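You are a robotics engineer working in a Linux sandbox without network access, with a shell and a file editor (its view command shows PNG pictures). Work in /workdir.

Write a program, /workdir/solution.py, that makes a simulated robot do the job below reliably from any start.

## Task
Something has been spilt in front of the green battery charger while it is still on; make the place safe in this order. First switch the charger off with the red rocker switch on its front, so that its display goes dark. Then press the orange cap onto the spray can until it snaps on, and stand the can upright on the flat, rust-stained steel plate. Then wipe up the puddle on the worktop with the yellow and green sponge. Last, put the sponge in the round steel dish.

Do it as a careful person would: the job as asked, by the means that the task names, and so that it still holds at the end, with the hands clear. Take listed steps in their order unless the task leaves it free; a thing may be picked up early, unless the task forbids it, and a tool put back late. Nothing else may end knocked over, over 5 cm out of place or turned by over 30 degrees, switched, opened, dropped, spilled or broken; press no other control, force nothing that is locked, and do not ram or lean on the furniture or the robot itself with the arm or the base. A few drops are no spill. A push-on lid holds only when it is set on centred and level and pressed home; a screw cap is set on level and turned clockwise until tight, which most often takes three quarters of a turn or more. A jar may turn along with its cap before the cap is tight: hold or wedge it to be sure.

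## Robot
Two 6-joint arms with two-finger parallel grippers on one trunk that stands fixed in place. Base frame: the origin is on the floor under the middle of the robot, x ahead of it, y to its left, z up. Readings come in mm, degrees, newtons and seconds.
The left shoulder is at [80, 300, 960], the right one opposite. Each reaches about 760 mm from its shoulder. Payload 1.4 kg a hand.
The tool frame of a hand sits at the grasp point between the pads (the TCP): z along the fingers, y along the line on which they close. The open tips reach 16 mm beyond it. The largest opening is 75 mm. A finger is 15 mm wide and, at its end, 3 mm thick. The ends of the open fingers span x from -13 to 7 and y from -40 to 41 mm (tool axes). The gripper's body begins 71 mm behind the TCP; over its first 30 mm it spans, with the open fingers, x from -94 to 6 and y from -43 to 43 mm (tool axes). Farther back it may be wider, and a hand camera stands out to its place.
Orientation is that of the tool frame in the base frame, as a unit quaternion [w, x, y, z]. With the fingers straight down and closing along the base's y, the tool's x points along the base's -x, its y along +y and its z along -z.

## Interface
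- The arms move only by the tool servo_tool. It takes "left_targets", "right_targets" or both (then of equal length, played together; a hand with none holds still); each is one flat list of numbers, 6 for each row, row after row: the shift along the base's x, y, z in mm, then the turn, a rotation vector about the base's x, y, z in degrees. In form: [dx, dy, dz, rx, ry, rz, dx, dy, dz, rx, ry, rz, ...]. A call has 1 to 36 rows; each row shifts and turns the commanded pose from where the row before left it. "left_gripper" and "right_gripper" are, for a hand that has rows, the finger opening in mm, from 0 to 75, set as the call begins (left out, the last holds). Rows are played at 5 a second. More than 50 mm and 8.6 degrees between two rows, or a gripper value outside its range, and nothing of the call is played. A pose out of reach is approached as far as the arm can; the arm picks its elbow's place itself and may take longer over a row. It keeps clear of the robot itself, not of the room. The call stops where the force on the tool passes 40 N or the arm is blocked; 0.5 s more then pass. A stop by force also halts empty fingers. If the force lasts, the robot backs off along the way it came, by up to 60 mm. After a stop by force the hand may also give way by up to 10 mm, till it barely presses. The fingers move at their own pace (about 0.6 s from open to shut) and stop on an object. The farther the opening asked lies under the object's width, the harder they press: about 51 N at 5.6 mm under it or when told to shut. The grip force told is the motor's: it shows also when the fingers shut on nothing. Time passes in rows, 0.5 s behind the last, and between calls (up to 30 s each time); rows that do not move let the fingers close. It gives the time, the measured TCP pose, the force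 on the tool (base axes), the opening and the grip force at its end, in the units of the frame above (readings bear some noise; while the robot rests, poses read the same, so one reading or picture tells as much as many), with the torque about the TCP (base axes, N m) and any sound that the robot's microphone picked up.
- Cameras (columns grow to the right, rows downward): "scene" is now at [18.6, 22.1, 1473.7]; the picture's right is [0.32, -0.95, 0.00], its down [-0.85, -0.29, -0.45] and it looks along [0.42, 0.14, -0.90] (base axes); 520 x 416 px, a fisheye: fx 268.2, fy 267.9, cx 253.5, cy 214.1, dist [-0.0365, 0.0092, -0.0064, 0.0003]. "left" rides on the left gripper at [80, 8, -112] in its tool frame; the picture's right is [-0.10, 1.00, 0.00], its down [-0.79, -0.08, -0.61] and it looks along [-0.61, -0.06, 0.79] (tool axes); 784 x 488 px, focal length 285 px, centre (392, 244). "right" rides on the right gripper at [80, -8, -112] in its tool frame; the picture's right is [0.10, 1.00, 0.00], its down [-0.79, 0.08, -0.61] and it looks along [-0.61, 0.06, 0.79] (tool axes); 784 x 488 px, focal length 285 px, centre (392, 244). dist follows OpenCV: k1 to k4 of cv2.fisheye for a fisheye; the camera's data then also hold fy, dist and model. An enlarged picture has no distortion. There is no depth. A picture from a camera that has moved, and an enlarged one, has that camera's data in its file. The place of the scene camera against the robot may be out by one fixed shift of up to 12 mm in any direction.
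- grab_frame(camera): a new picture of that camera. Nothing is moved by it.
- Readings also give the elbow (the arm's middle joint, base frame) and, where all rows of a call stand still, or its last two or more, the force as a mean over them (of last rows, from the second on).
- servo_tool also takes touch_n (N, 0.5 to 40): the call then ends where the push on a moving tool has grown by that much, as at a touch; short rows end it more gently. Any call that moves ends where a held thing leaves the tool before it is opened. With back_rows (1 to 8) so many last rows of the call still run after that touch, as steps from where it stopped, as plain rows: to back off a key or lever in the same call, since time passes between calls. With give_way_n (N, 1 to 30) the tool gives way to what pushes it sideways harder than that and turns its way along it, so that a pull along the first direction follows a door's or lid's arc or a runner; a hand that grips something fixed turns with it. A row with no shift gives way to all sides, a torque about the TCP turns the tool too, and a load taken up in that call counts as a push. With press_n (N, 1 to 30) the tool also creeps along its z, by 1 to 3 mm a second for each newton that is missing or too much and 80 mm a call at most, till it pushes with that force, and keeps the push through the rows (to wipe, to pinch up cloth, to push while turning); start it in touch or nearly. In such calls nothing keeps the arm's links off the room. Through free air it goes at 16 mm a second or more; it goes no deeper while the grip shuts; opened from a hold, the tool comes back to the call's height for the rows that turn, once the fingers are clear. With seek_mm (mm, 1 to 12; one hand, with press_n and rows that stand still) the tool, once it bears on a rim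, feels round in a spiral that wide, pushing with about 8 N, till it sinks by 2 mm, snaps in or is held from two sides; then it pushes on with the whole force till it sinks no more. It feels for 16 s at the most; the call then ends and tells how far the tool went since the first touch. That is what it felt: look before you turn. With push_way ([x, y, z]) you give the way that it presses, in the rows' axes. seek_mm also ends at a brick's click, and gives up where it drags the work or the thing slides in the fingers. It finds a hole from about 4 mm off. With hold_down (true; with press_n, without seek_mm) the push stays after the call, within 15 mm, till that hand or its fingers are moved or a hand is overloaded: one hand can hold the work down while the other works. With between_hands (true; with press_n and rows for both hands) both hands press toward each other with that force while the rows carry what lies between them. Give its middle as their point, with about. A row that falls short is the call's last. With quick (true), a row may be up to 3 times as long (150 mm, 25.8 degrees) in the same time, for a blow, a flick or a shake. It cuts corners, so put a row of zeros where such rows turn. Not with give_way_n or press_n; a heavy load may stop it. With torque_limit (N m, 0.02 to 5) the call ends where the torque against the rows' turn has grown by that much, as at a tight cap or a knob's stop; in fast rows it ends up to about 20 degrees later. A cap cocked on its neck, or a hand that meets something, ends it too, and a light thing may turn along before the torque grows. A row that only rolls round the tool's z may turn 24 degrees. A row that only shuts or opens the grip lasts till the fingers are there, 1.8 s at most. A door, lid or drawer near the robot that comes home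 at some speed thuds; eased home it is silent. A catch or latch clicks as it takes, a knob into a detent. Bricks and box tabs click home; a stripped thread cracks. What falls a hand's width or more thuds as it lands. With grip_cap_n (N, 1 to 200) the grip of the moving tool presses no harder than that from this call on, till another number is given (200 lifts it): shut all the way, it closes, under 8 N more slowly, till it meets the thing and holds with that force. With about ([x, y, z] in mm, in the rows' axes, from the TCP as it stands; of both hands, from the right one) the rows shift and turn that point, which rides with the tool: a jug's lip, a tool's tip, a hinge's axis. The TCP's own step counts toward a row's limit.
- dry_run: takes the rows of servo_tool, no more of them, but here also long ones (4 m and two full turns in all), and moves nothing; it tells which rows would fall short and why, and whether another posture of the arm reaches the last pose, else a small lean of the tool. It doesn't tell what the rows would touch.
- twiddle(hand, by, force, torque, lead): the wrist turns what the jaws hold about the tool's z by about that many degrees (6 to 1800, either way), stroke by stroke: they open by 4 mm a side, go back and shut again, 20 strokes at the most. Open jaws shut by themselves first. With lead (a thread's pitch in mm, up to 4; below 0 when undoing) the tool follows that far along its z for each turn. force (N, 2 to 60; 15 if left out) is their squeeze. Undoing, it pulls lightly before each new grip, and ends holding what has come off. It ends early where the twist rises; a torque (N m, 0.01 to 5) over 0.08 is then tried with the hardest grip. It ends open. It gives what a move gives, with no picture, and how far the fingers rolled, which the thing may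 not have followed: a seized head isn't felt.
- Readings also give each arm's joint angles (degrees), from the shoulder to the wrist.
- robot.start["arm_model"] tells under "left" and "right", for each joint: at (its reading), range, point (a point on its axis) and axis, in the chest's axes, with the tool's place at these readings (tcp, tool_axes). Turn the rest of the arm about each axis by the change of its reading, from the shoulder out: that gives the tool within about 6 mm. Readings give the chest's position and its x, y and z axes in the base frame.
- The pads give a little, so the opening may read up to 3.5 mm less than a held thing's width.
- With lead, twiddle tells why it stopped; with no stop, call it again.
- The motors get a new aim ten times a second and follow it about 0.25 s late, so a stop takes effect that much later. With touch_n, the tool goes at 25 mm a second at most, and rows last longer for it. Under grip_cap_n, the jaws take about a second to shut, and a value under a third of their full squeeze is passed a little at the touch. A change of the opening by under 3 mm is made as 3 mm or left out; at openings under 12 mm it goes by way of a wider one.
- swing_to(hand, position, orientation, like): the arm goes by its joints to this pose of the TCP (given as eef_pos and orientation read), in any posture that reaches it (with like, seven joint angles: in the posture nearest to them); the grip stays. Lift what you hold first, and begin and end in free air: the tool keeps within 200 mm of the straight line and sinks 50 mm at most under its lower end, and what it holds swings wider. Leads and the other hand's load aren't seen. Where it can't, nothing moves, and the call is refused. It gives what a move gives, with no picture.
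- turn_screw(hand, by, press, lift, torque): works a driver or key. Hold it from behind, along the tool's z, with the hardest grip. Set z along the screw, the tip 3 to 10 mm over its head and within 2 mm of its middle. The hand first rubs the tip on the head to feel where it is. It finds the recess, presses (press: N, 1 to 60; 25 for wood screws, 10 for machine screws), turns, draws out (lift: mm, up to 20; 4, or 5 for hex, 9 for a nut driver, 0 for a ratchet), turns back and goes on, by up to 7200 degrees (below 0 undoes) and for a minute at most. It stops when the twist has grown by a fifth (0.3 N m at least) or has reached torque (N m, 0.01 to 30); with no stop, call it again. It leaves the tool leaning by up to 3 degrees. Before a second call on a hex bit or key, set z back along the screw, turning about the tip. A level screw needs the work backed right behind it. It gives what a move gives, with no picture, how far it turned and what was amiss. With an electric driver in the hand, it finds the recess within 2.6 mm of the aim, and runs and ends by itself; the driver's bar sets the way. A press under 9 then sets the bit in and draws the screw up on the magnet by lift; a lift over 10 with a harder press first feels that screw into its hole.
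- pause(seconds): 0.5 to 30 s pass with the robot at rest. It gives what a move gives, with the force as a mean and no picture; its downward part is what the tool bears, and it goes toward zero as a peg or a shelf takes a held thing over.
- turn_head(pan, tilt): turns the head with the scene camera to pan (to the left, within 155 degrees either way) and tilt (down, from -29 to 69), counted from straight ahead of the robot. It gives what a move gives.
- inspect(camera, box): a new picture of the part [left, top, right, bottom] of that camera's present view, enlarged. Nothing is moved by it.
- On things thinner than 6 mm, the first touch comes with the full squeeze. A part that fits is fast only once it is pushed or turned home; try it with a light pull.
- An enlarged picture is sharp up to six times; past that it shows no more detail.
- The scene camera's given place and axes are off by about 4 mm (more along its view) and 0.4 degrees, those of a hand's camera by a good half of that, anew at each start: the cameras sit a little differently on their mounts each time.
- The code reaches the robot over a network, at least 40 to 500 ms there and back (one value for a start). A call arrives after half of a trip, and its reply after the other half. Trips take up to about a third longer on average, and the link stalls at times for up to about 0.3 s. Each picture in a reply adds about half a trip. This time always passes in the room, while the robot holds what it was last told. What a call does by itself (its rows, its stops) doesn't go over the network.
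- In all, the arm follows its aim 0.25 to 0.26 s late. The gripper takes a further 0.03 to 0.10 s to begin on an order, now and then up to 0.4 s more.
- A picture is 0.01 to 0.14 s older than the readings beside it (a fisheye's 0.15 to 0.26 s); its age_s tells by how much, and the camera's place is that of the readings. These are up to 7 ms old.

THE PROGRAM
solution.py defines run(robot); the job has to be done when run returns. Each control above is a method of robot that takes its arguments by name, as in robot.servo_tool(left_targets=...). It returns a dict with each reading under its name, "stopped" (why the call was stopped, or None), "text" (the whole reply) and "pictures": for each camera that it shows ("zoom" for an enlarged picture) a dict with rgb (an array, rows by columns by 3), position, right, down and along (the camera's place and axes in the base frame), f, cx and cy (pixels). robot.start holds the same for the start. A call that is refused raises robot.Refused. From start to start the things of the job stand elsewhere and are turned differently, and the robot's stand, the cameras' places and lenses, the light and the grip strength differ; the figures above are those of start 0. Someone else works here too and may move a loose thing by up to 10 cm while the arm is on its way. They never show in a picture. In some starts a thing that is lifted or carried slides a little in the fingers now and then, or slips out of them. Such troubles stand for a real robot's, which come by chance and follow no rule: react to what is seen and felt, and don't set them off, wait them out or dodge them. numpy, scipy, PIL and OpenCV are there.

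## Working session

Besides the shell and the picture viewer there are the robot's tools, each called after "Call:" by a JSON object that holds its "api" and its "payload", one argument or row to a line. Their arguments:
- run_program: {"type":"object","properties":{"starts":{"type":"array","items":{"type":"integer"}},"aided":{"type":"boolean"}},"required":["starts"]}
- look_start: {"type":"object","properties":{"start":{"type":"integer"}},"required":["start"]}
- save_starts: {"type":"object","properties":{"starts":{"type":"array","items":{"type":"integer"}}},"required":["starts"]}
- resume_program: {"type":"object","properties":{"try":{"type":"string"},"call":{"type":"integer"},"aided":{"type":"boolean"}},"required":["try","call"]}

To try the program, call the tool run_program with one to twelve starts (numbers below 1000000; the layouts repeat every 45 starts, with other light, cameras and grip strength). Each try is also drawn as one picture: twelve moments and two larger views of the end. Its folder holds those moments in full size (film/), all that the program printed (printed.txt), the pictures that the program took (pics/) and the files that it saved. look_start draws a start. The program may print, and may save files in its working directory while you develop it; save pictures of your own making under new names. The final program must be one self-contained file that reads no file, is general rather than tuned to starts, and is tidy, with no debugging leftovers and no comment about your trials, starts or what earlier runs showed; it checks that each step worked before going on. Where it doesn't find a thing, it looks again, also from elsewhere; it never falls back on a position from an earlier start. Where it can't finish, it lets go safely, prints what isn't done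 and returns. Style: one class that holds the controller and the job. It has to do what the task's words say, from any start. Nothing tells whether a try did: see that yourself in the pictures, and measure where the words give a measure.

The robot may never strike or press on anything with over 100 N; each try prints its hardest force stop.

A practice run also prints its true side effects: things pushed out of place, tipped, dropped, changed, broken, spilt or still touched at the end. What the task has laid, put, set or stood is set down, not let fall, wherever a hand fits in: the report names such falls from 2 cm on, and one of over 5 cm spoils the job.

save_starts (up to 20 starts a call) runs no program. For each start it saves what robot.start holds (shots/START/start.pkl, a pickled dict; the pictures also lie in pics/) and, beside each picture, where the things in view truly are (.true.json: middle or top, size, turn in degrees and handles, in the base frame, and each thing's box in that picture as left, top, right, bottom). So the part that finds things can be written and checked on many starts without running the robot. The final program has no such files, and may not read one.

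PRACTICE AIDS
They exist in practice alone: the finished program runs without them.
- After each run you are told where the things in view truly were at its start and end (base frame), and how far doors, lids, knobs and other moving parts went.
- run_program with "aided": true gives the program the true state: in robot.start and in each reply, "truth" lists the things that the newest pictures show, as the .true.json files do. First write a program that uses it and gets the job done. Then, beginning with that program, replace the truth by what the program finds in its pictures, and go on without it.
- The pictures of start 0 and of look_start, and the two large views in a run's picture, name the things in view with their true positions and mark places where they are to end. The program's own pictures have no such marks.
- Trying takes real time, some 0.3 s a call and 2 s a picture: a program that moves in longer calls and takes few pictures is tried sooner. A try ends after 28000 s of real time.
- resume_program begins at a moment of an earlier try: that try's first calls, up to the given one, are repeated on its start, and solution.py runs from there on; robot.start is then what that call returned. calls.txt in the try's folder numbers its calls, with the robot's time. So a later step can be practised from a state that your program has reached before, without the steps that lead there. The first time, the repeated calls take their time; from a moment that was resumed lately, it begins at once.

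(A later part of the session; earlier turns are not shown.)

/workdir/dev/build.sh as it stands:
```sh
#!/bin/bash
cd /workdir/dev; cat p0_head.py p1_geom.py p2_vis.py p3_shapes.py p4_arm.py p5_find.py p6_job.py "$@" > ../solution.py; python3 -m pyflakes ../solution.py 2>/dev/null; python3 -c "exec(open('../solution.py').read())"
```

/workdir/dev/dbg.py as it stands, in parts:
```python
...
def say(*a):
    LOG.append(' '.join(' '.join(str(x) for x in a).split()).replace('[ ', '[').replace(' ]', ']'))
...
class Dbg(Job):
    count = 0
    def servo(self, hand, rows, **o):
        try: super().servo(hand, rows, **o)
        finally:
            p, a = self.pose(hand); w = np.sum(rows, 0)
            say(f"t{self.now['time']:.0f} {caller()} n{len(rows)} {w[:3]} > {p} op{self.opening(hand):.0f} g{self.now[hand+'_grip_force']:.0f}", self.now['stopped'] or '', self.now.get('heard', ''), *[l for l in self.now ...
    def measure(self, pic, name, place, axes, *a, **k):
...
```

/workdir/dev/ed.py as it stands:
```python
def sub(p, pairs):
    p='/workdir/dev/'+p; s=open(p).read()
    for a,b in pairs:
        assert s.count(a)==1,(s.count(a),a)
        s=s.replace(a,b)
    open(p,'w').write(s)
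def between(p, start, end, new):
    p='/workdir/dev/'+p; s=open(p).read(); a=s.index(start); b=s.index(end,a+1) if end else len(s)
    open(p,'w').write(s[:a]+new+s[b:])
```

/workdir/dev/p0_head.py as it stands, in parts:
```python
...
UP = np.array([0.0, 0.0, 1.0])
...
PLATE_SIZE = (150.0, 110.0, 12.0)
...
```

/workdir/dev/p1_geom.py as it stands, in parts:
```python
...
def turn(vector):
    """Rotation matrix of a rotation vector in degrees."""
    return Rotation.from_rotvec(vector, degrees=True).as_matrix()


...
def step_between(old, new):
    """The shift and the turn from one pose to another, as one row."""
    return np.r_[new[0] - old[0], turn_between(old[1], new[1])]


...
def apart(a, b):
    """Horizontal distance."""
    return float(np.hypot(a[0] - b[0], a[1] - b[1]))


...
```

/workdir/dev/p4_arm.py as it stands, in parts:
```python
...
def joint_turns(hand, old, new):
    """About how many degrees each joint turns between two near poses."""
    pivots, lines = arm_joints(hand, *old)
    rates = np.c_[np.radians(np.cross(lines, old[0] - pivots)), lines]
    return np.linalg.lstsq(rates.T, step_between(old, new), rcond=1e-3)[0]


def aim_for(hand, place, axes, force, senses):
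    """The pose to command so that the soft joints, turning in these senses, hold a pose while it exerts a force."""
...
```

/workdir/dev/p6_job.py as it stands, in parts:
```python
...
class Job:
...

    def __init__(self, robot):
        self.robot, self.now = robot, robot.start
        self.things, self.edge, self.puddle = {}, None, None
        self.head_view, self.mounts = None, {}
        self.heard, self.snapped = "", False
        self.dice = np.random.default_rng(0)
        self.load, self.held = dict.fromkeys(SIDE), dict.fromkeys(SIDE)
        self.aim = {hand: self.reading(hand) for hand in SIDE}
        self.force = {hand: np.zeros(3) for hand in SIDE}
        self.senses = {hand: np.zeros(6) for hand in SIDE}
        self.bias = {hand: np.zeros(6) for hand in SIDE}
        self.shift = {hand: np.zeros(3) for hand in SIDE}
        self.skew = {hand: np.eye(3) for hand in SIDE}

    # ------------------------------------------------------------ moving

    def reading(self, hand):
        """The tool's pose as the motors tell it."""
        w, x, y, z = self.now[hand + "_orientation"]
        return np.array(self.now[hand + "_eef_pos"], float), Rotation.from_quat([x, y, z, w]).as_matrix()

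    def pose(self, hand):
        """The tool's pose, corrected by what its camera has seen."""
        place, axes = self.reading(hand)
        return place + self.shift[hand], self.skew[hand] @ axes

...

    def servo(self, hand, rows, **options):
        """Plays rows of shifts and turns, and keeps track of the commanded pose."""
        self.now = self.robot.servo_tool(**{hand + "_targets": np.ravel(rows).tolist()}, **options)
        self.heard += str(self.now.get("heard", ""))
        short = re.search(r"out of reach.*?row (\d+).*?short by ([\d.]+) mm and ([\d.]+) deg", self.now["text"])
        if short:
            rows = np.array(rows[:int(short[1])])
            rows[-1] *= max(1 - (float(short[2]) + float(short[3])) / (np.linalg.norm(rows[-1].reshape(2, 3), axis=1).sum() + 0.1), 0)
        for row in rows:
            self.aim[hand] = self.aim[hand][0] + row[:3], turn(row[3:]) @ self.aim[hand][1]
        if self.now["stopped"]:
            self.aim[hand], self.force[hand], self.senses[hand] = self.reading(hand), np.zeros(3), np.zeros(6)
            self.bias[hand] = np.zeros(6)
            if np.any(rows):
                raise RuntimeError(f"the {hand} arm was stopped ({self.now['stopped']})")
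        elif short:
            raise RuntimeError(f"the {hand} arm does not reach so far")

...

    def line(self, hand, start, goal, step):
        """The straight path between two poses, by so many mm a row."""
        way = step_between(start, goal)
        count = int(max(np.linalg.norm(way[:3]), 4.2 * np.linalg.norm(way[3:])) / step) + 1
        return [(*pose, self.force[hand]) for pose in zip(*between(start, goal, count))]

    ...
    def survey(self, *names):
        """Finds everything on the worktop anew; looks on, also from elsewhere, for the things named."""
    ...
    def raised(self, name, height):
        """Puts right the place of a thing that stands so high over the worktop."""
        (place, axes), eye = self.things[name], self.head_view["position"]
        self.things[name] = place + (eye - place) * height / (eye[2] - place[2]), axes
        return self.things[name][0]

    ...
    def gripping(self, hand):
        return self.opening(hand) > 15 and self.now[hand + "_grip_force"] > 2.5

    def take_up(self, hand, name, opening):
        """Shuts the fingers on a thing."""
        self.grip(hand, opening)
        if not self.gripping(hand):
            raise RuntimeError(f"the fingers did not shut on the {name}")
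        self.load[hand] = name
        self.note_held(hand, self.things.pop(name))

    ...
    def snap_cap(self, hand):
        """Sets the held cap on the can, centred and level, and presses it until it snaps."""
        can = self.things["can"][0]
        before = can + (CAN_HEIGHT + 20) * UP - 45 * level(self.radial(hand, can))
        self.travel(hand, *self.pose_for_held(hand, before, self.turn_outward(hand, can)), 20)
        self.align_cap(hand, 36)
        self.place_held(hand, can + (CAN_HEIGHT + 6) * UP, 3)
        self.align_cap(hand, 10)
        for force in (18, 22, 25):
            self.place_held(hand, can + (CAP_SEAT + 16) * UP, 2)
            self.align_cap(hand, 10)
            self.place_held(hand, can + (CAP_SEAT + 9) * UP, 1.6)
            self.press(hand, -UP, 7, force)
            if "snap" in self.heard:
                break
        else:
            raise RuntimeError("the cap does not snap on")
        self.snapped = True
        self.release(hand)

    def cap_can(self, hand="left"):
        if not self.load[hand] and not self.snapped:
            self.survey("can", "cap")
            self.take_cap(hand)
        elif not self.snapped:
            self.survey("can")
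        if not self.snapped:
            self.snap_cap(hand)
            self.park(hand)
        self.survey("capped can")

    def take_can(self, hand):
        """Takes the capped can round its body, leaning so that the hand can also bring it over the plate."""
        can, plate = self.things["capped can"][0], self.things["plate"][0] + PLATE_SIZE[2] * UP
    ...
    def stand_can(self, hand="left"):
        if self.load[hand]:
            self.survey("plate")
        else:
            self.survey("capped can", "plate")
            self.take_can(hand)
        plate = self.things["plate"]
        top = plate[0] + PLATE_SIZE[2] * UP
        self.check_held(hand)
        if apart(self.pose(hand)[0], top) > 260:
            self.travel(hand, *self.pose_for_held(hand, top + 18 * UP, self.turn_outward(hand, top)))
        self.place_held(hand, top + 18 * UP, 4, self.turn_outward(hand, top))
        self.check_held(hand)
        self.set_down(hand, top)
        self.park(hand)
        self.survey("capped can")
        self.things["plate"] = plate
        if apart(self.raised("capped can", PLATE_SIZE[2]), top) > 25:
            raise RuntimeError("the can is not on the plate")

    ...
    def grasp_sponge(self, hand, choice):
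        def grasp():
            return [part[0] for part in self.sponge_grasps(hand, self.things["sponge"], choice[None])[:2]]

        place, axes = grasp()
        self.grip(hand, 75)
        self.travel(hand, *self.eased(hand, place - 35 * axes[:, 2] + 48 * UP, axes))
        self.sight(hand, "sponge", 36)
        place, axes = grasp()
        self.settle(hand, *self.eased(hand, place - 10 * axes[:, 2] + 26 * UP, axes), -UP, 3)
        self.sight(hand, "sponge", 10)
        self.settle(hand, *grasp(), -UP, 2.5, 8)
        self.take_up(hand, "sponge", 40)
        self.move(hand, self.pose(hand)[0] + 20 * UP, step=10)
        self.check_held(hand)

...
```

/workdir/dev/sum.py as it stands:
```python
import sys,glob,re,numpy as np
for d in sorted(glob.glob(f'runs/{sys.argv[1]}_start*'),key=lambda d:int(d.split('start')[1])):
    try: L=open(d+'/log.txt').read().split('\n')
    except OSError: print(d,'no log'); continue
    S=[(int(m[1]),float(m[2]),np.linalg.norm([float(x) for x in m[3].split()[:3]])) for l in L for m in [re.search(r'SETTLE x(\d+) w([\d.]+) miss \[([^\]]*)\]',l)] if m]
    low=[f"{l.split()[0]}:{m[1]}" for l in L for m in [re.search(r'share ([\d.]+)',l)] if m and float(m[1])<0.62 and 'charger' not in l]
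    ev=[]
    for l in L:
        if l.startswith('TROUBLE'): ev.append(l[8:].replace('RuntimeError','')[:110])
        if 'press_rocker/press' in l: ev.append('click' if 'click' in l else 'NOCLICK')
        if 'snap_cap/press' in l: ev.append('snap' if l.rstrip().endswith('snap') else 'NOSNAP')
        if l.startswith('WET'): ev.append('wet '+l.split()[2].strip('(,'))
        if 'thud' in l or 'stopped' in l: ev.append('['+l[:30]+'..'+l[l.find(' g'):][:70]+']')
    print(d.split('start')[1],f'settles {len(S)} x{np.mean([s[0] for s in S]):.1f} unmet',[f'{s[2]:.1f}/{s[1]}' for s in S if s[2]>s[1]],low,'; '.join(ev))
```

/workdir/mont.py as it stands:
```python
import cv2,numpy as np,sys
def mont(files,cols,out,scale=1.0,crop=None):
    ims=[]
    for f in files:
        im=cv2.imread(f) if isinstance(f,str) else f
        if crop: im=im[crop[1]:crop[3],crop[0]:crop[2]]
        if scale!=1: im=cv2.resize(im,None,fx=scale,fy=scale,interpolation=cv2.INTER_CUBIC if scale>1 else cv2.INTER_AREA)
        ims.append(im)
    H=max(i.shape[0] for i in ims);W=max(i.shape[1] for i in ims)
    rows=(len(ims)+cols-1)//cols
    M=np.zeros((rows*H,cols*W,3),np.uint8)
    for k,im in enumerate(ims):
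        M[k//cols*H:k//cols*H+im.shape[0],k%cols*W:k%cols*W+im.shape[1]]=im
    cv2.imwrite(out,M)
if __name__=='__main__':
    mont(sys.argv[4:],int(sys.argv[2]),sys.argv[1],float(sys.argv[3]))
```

```bash
cd /workdir; python3 mont.py v/m1.png 4 0.55 runs/027_start7/g40.jpg runs/027_start7/g32.jpg runs/027_start7/g25.jpg runs/027_start7/g18.jpg; sed -n '/take_cap/,/STEP stand_can/p' runs/026_start32/log.txt | cut -c1-220; sed -n '/STEP switch_off/,/GLOW/p' runs/026_start7/log.txt | cut -c1-220
```

```text
t53 take_cap/grip n5 [0. 0. 0.] > [239.2 520.1 1107.7] op75 g0
t58 take_cap/travel n19 [245.2 -443.3 -134.4] > [482.7 74.4 971.2] op75 g0 SETTLE x1 w9 miss [ 0.9 1.  2.8 0.5 -0.3 -0.2] bias [ 2. -0.4 -3.5]
fit11_cap take_cap/sight d [-14.1 -5.9 4.3] rot [-0.9 2. -0.2] share 0.76 shift [ 0.3 -10.5  4.5] skew [ 0.9 -2.  0. ]
t60 cap_can/take_cap n5 [20.2 24.3 -20.9] > [515.9 103.1 938.5] op75 g0
t62 cap_can/take_cap n5 [-0.1 -0.6 6.] > [515.2 102.5 945.4] op75 g0 SETTLE x2 w4 miss [ 0.6 -0.1 -0.4 0.2 -0.3 0.1] bias [ 1.9 -1.  2.3]
fit12_cap take_cap/sight d [2. 2.2 -0.3] rot [-0.2 -0.1 -0.4] share 0.70 shift [ -1.6 -12.9  4.7] skew [ 1.1 -1.9 -0. ]
t64 cap_can/take_cap n7 [40.6 32.1 -9.2] > [552.8 131.5 942.6] op75 g0
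t65 cap_can/take_cap n5 [-0.2 1.6 -3.3] > [551. 134.8 939.2] op75 g0
t67 cap_can/take_cap n5 [1.4 -1.4 -0.2] > [552.7 133.4 938.2] op75 g0 SETTLE x3 w1.8 miss [-0.1 -0.1 0.8 -0.  0.3 0.2] bias [ 3.2 -0.8 -1.1]
fit13_cap take_cap/sight d [1.4 -0.3 -1.1] rot [-0.1 -0.1 -0.5] share 0.85 shift [ -3. -12.6  5.8] skew [ 1.2 -1.7 -0. ]
t69 take_up/grip n5 [0. 0. 0.] > [554. 132.1 941.5] op64 g55
t70 cap_can/take_cap n3 [0. 0.5 31.] > [552.6 133.1 958.5] op64 g55
fit14_cap take_cap/check_held d [1.5 -0.8 1.] rot [-0.3 -0.1 -0.2] share 0.89
t73 snap_cap/travel n6 [-9.1 -63.1 61.6] > [544.7 71.4 1033.4] op64 g55 SETTLE x1 w9 miss [-0.1 0.6 -2.  0.4 -0.  0.3] bias [ 3.2 -0.8 -1.1]
t75 snap_cap/travel n10 [-68.1 94.7 131.6] > [479.2 162.5 1160.] op64 g55 SETTLE x1 w9 miss [-0.8 1.1 3.8 -0.1 -0.7 -0. ] bias [ 3.2 -0.8 -1.1]
t77 snap_cap/travel n5 [-7.8 54.7 -38.7] > [469.4 218.4 1120.4] op64 g55 SETTLE x1 w9 miss [-0.5 1.2 2. -0.2 -0.7 0. ] bias [ 3.2 -0.8 -1.1]
fit15_cap align_cap/check_held d [-2.2 0.3 -1.6] rot [-0.3 1.5 -0.] share 0.80
fit16_can snap_cap/align_cap d [-6.6 -2.7 -0.4] rot [-0.6 -0.5 0.3] share 0.97 shift [ 4.3 -10.7  6.6] skew [ 1.8 -1.3 -0. ]
t79 cap_can/snap_cap n7 [39.3 -10.6 -15.9] > [515.6 211.5 1107.4] op64 g55 SETTLE x1 w3 miss [-0.9 0.4 2.8 -0.1 -0.7 0.2] bias [ 3.2 -0.8 -1.1]
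fit17_cap align_cap/check_held d [-0.1 -0.2 -0.1] rot [-0.2 0. -0.] share 0.84
fit18_can snap_cap/align_cap d [1. -1.4 0.3] rot [-0. -0. -0.] share 0.99 shift [ 3.3 -9.3 6.3] skew [ 1.8 -1.2 -0. ]
t81 cap_can/snap_cap n4 [-0. -1.4 -18.1] > [514.5 211.2 1085.2] op64 g55
t82 cap_can/snap_cap n5 [0.3 1.2 3.1] > [514.2 211.9 1087.5] op64 g54 SETTLE x2 w2 miss [ 0.5 0.1 1.2 0. -0.3 -0.1] bias [ 3.4 -0.1 2. ]
fit19_cap align_cap/check_held d [-0.2 0.6 0.1] rot [0.4 -0.4 0.] share 0.50
fit20_can snap_cap/align_cap d [0.6 1.2 -0.3] rot [-0.1 0.1 -0.1] share 0.98 shift [ 2.5 -10.6  6.6] skew [ 1.9 -1.4 -0. ]
t84 cap_can/snap_cap n4 [2.2 0.7 -11.3] > [514.4 211.6 1085.2] op64 g55
t85 cap_can/snap_cap n4 [1.2 0.1 -5.5] > [516.6 212.1 1079.9] op64 g55
t87 cap_can/snap_cap n5 [-2.8 -0.5 7.3] > [514.6 211.9 1079.6] op64 g55
t88 cap_can/snap_cap n5 [0.5 -0. 1.8] > [514.7 211.3 1082.1] op64 g55 SETTLE x4 w1.6 miss [ 0.4 0.2 -0.5 0.1 0.2 -0. ] bias [ 3.1 -1.  2.1]
t94 snap_cap/press n25 [-0.2 -0.3 -7.4] > [514.9 211.1 1073.1] op64 g54
t96 cap_can/snap_cap n6 [0.4 0.3 13.7] > [515.1 212.2 1088.] op64 g55 SETTLE x1 w2 miss [ 0. -0.7 0.6 0.1 0.4 -0.1] bias [ 3.1 -1.  2.1]
fit21_cap align_cap/check_held d [-0. -0.8 -0.1] rot [0.2 0.1 -0.] share 0.50
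fit22_can snap_cap/align_cap d [0.1 -0.2 -0.4] rot [-0. 0.1 0.] share 0.98 shift [ 2.4 -10.3  7. ] skew [ 1.9 -1.5 -0. ]
t98 cap_can/snap_cap n4 [0.7 0.4 -9.6] > [515.4 212.6 1083.6] op64 g54
t99 cap_can/snap_cap n5 [0.1 -0.5 -3.4] > [514.3 211.9 1081.9] op64 g54 SETTLE x2 w1.6 miss [ 0.8 0.6 -0.2 0.  0. -0. ] bias [ 2.9 -1.  0.3]
t105 snap_cap/press n25 [-0.7 -0.7 -7.6] > [514.5 211.5 1069.8] op64 g54 snap
t106 release/grip n5 [0. 0. 0.] > [514.4 211.6 1070.1] op75 g0
t109 snap_cap/release n8 [-97.1 14.8 -2.7] > [421. 224.9 1072.3] op75 g0
t112 park/travel n13 [-177.7 293.9 42.6] > [240.2 521.4 1108.4] op75 g0 SETTLE x1 w9 miss [-0.2 -1.4 1.6 0.6 0.4 0.1] bias [ 2.9 -1.  0.3]
SURVEY sc25 466.0 sponge [613.7 -200.5] 6; charger [744.2 230.2] 0; capped can [509.8 212.1] 0; dish [625.5 -398.5] 0;
STEP stand_can
STEP switch_off
SURVEY sc03 404.0 can [516.4 204.5] -0; cap [491.9 95.6] -0; charger [689.2 195.7] -1; plate [522.5 334.] -2; sponge [450.9 -267.3] 92; dish [517.5 -407.5] 0;
t13 press_rocker/grip n5 [0. 0. 0.] > [238. 520.8 1108.3] op0 g38
t18 press_rocker/travel n18 [256.2 -434.4 -65.] > [498.2 90.8 1050.9] op0 g37 SETTLE x1 w9 miss [ 0.6 -0.9 -1.6 0.4 -0.1 0.2] bias [0. 0. 0.]
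fit05_rocker press_rocker/sight d [10. -6.1 19.9] rot [1.4 0.2 -0.2] share 1.00 shift [-10.  6.1 -19.9] skew [0. 0. 0.]
t20 switch_off/press_rocker n7 [57.8 15.7 -16.3] > [542.6 109.3 1018.8] op0 g37
t22 switch_off/press_rocker n4 [1.1 0.4 -3.6] > [544.5 108.7 1014.1] op0 g38 SETTLE x2 w4 miss [-0.7 1.  0.7 -0.1 -0. -0. ] bias [ 1.1 0.3 -3.6]
fit06_rocker press_rocker/sight d [-0.4 1.6 -4.9] rot [1.3 0.2 -0.3] share 1.00 shift [ -9.6  4.5 -15. ] skew [0. 0. 0.]
t24 switch_off/press_rocker n6 [33.4 22.7 -35.5] > [577.7 129.8 981.1] op0 g37
t25 switch_off/press_rocker n4 [1.3 -0.2 1.6] > [578.3 129.3 984.] op0 g38 SETTLE x2 w1.8 miss [ 0.9 0.3 -1.1 0.1 -0.  0.3] bias [ 2.4 0.2 -2. ]
t31 press_rocker/press n27 [12.7 -0.6 -2.3] > [586.9 129.8 968.6] op0 g38
t32 switch_off/press_rocker n1 [-23.6 -1.3 8.8] > [571. 130.1 978.4] op0 g37 click
t33 switch_off/press_rocker n3 [-56.4 -32.6 56.2] > [516. 94.9 1030.4] op0 g38
t36 display_glow/travel n6 [-100.5 100.8 -12.9] > [413. 195.4 1028.8] op0 g37 SETTLE x1 w9 miss [-0.9 0.8 1.6 -0.1 -0.1 0.1] bias [ 2.4 0.2 -2. ]
t39 display_glow/travel n15 [-122. 374. 69.8] > [291.7 567.6 1097.1] op0 g38 SETTLE x1 w9 miss [-1.7 2.4 2.9 -0. -0.1 0.2] bias [ 2.4 0.2 -2. ]
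t41 display_glow/grip n5 [0. 0. 0.] > [292.1 568.1 1096.8] op75 g0
fit07_charger display_glow/display_glow d [14.7 -3.6 -79.4] rot [3.1 2.6 1.8] share 0.33
GLOW 0.0
```

View /workdir/v/m1.png

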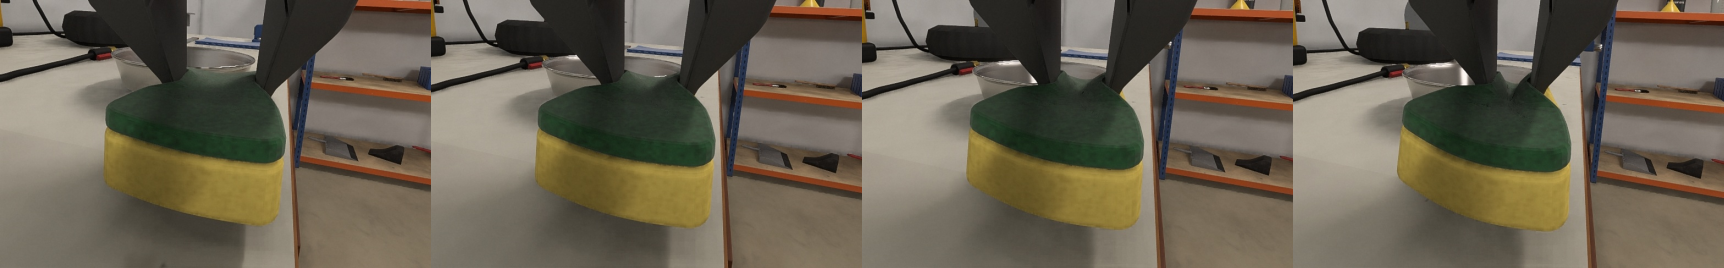

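```bash
cd /workdir; cat > /tmp/ed7.py <<'EOF'
exec(open('/workdir/dev/ed.py').read())
between('p6_job.py','    def servo(','    def line(','''    def servo(self, hand, aims, **options):
        """Plays rows that lead the commanded pose through some poses, and keeps track of where that ends."""
        while aims:
            poses = [self.aim[hand]]
            for aim in aims:
                way = step_between(poses[-1], aim)
                poses += zip(*between(poses[-1], aim, int(max(np.linalg.norm(way[:3]) / 45, np.linalg.norm(way[3:]) / 8)) + 1))
            rows = np.array([step_between(*pair) for pair in zip(poses, poses[1:37])]).round(4)
            self.now = self.robot.servo_tool(**{hand + "_targets": rows.ravel().tolist()}, **options)
            self.heard += str(self.now.get("heard", ""))
            self.aim[hand], aims = poses[len(rows)], poses[len(rows) + 1:]
            short = re.search(r"out of reach.*?row (\\d+).*?short by ([\\d.]+) mm and ([\\d.]+) deg", self.now["text"])
            if self.now["stopped"]:
                self.aim[hand] = self.reading(hand)
                lost = re.search(r"row (\\d+).*left the tool", self.now["stopped"])
                if lost and self.gripping(hand):
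                    aims = poses[int(lost[1]) + 1:]
                elif rows.any():
                    raise RuntimeError(f"the {hand} arm was stopped ({self.now['stopped']})")
            elif short:
                row, (place, axes) = rows[int(short[1]) - 1], poses[int(short[1])]
                share = min((float(short[2]) + float(short[3])) / (np.linalg.norm(row.reshape(2, 3), axis=1).sum() + 0.1), 1)
                self.aim[hand] = place - share * row[:3], turn(-share * row[3:]) @ axes
                raise RuntimeError(f"the {hand} arm does not reach so far")

    def grip(self, hand, opening):
        self.servo(hand, [self.aim[hand]] * 5, **{hand + "_gripper": opening})

    def follow(self, hand, path):
        """Leads the tool through poses, a row for each, exerting the force that goes with each."""
        old, aims, bias = self.reading(hand), [], self.bias[hand]
        for place, axes, force in path:
            new = place - self.shift[hand], self.skew[hand].T @ axes
            self.senses[hand] = np.clip(self.senses[hand] + joint_turns(hand, old, new) / 0.3, -1, 1)
            aims.append(aim_for(hand, new[0] + bias[:3], turn(bias[3:]) @ new[1], force, self.senses[hand]))
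            old = new
        self.force[hand] = np.zeros(3)
        self.servo(hand, aims)
        self.force[hand] = np.array(path[-1][2], float)

''')
sub('p6_job.py',[('self.take_up(hand, "sponge", 40)','self.take_up(hand, "sponge", 31)'),
('for force in (18, 22, 25):','for force in (20, 23, 26):'),
('''        self.survey("capped can")
        self.things["plate"] = plate
        if apart(self.raised("capped can", PLATE_SIZE[2]), top) > 25:
''','''        self.survey("capped can", "plate")
        if apart(self.raised("capped can", PLATE_SIZE[2]), self.things["plate"][0]) > 30:
'''),
('''        plate = self.things["plate"]
        top = plate[0] + PLATE_SIZE[2] * UP
''','''        top = self.things["plate"][0] + PLATE_SIZE[2] * UP
''')])
sub('dbg.py',[('''    def servo(self, hand, rows, **o):
        try: super().servo(hand, rows, **o)
        finally:
            p, a = self.pose(hand); w = np.sum(rows, 0)
''','''    def __init__(self, robot):
        super().__init__(robot)
        class Spy:
            def __getattr__(s, k): return getattr(robot, k)
            def servo_tool(s, **k):
                r = robot.servo_tool(**k)
                if r['stopped']: say('  STOP', r['stopped'][:70])
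                if 'out of reach' in r['text']: say('  SHORT', [l for l in r['text'].split('\\n') if 'out of reach' in l])
                return r
        self.robot = Spy()
    def servo(self, hand, rows, **o):
        w = step_between(self.aim[hand], rows[-1]); n = len(self.heard)
        try: super().servo(hand, rows, **o)
        finally:
            p, a = self.pose(hand)
'''),
("self.now['stopped'] or '', self.now.get('heard', ''), ","self.heard[n:], ")])
sub('sum.py',[("if 'thud' in l or 'stopped' in l: ev.append('['+l[:30]+'..'+l[l.find(' g'):][:70]+']')","if 'thud' in l: ev.append('['+l[:30]+' thud]')\n        if l.startswith(('STOP','SHORT')): ev.append(l[:5]+l[l.find('row'):][:80])"),
("if 'press_rocker/press' in l: ev.append('click' if 'click' in l else 'NOCLICK')","if 'press_rocker/press' in l: ev.append('press')\n        if l.endswith('click'): ev.append('click')")])
EOF
python3 /tmp/ed7.py; dev/build.sh dbg.py
```

```text
(no output)
```

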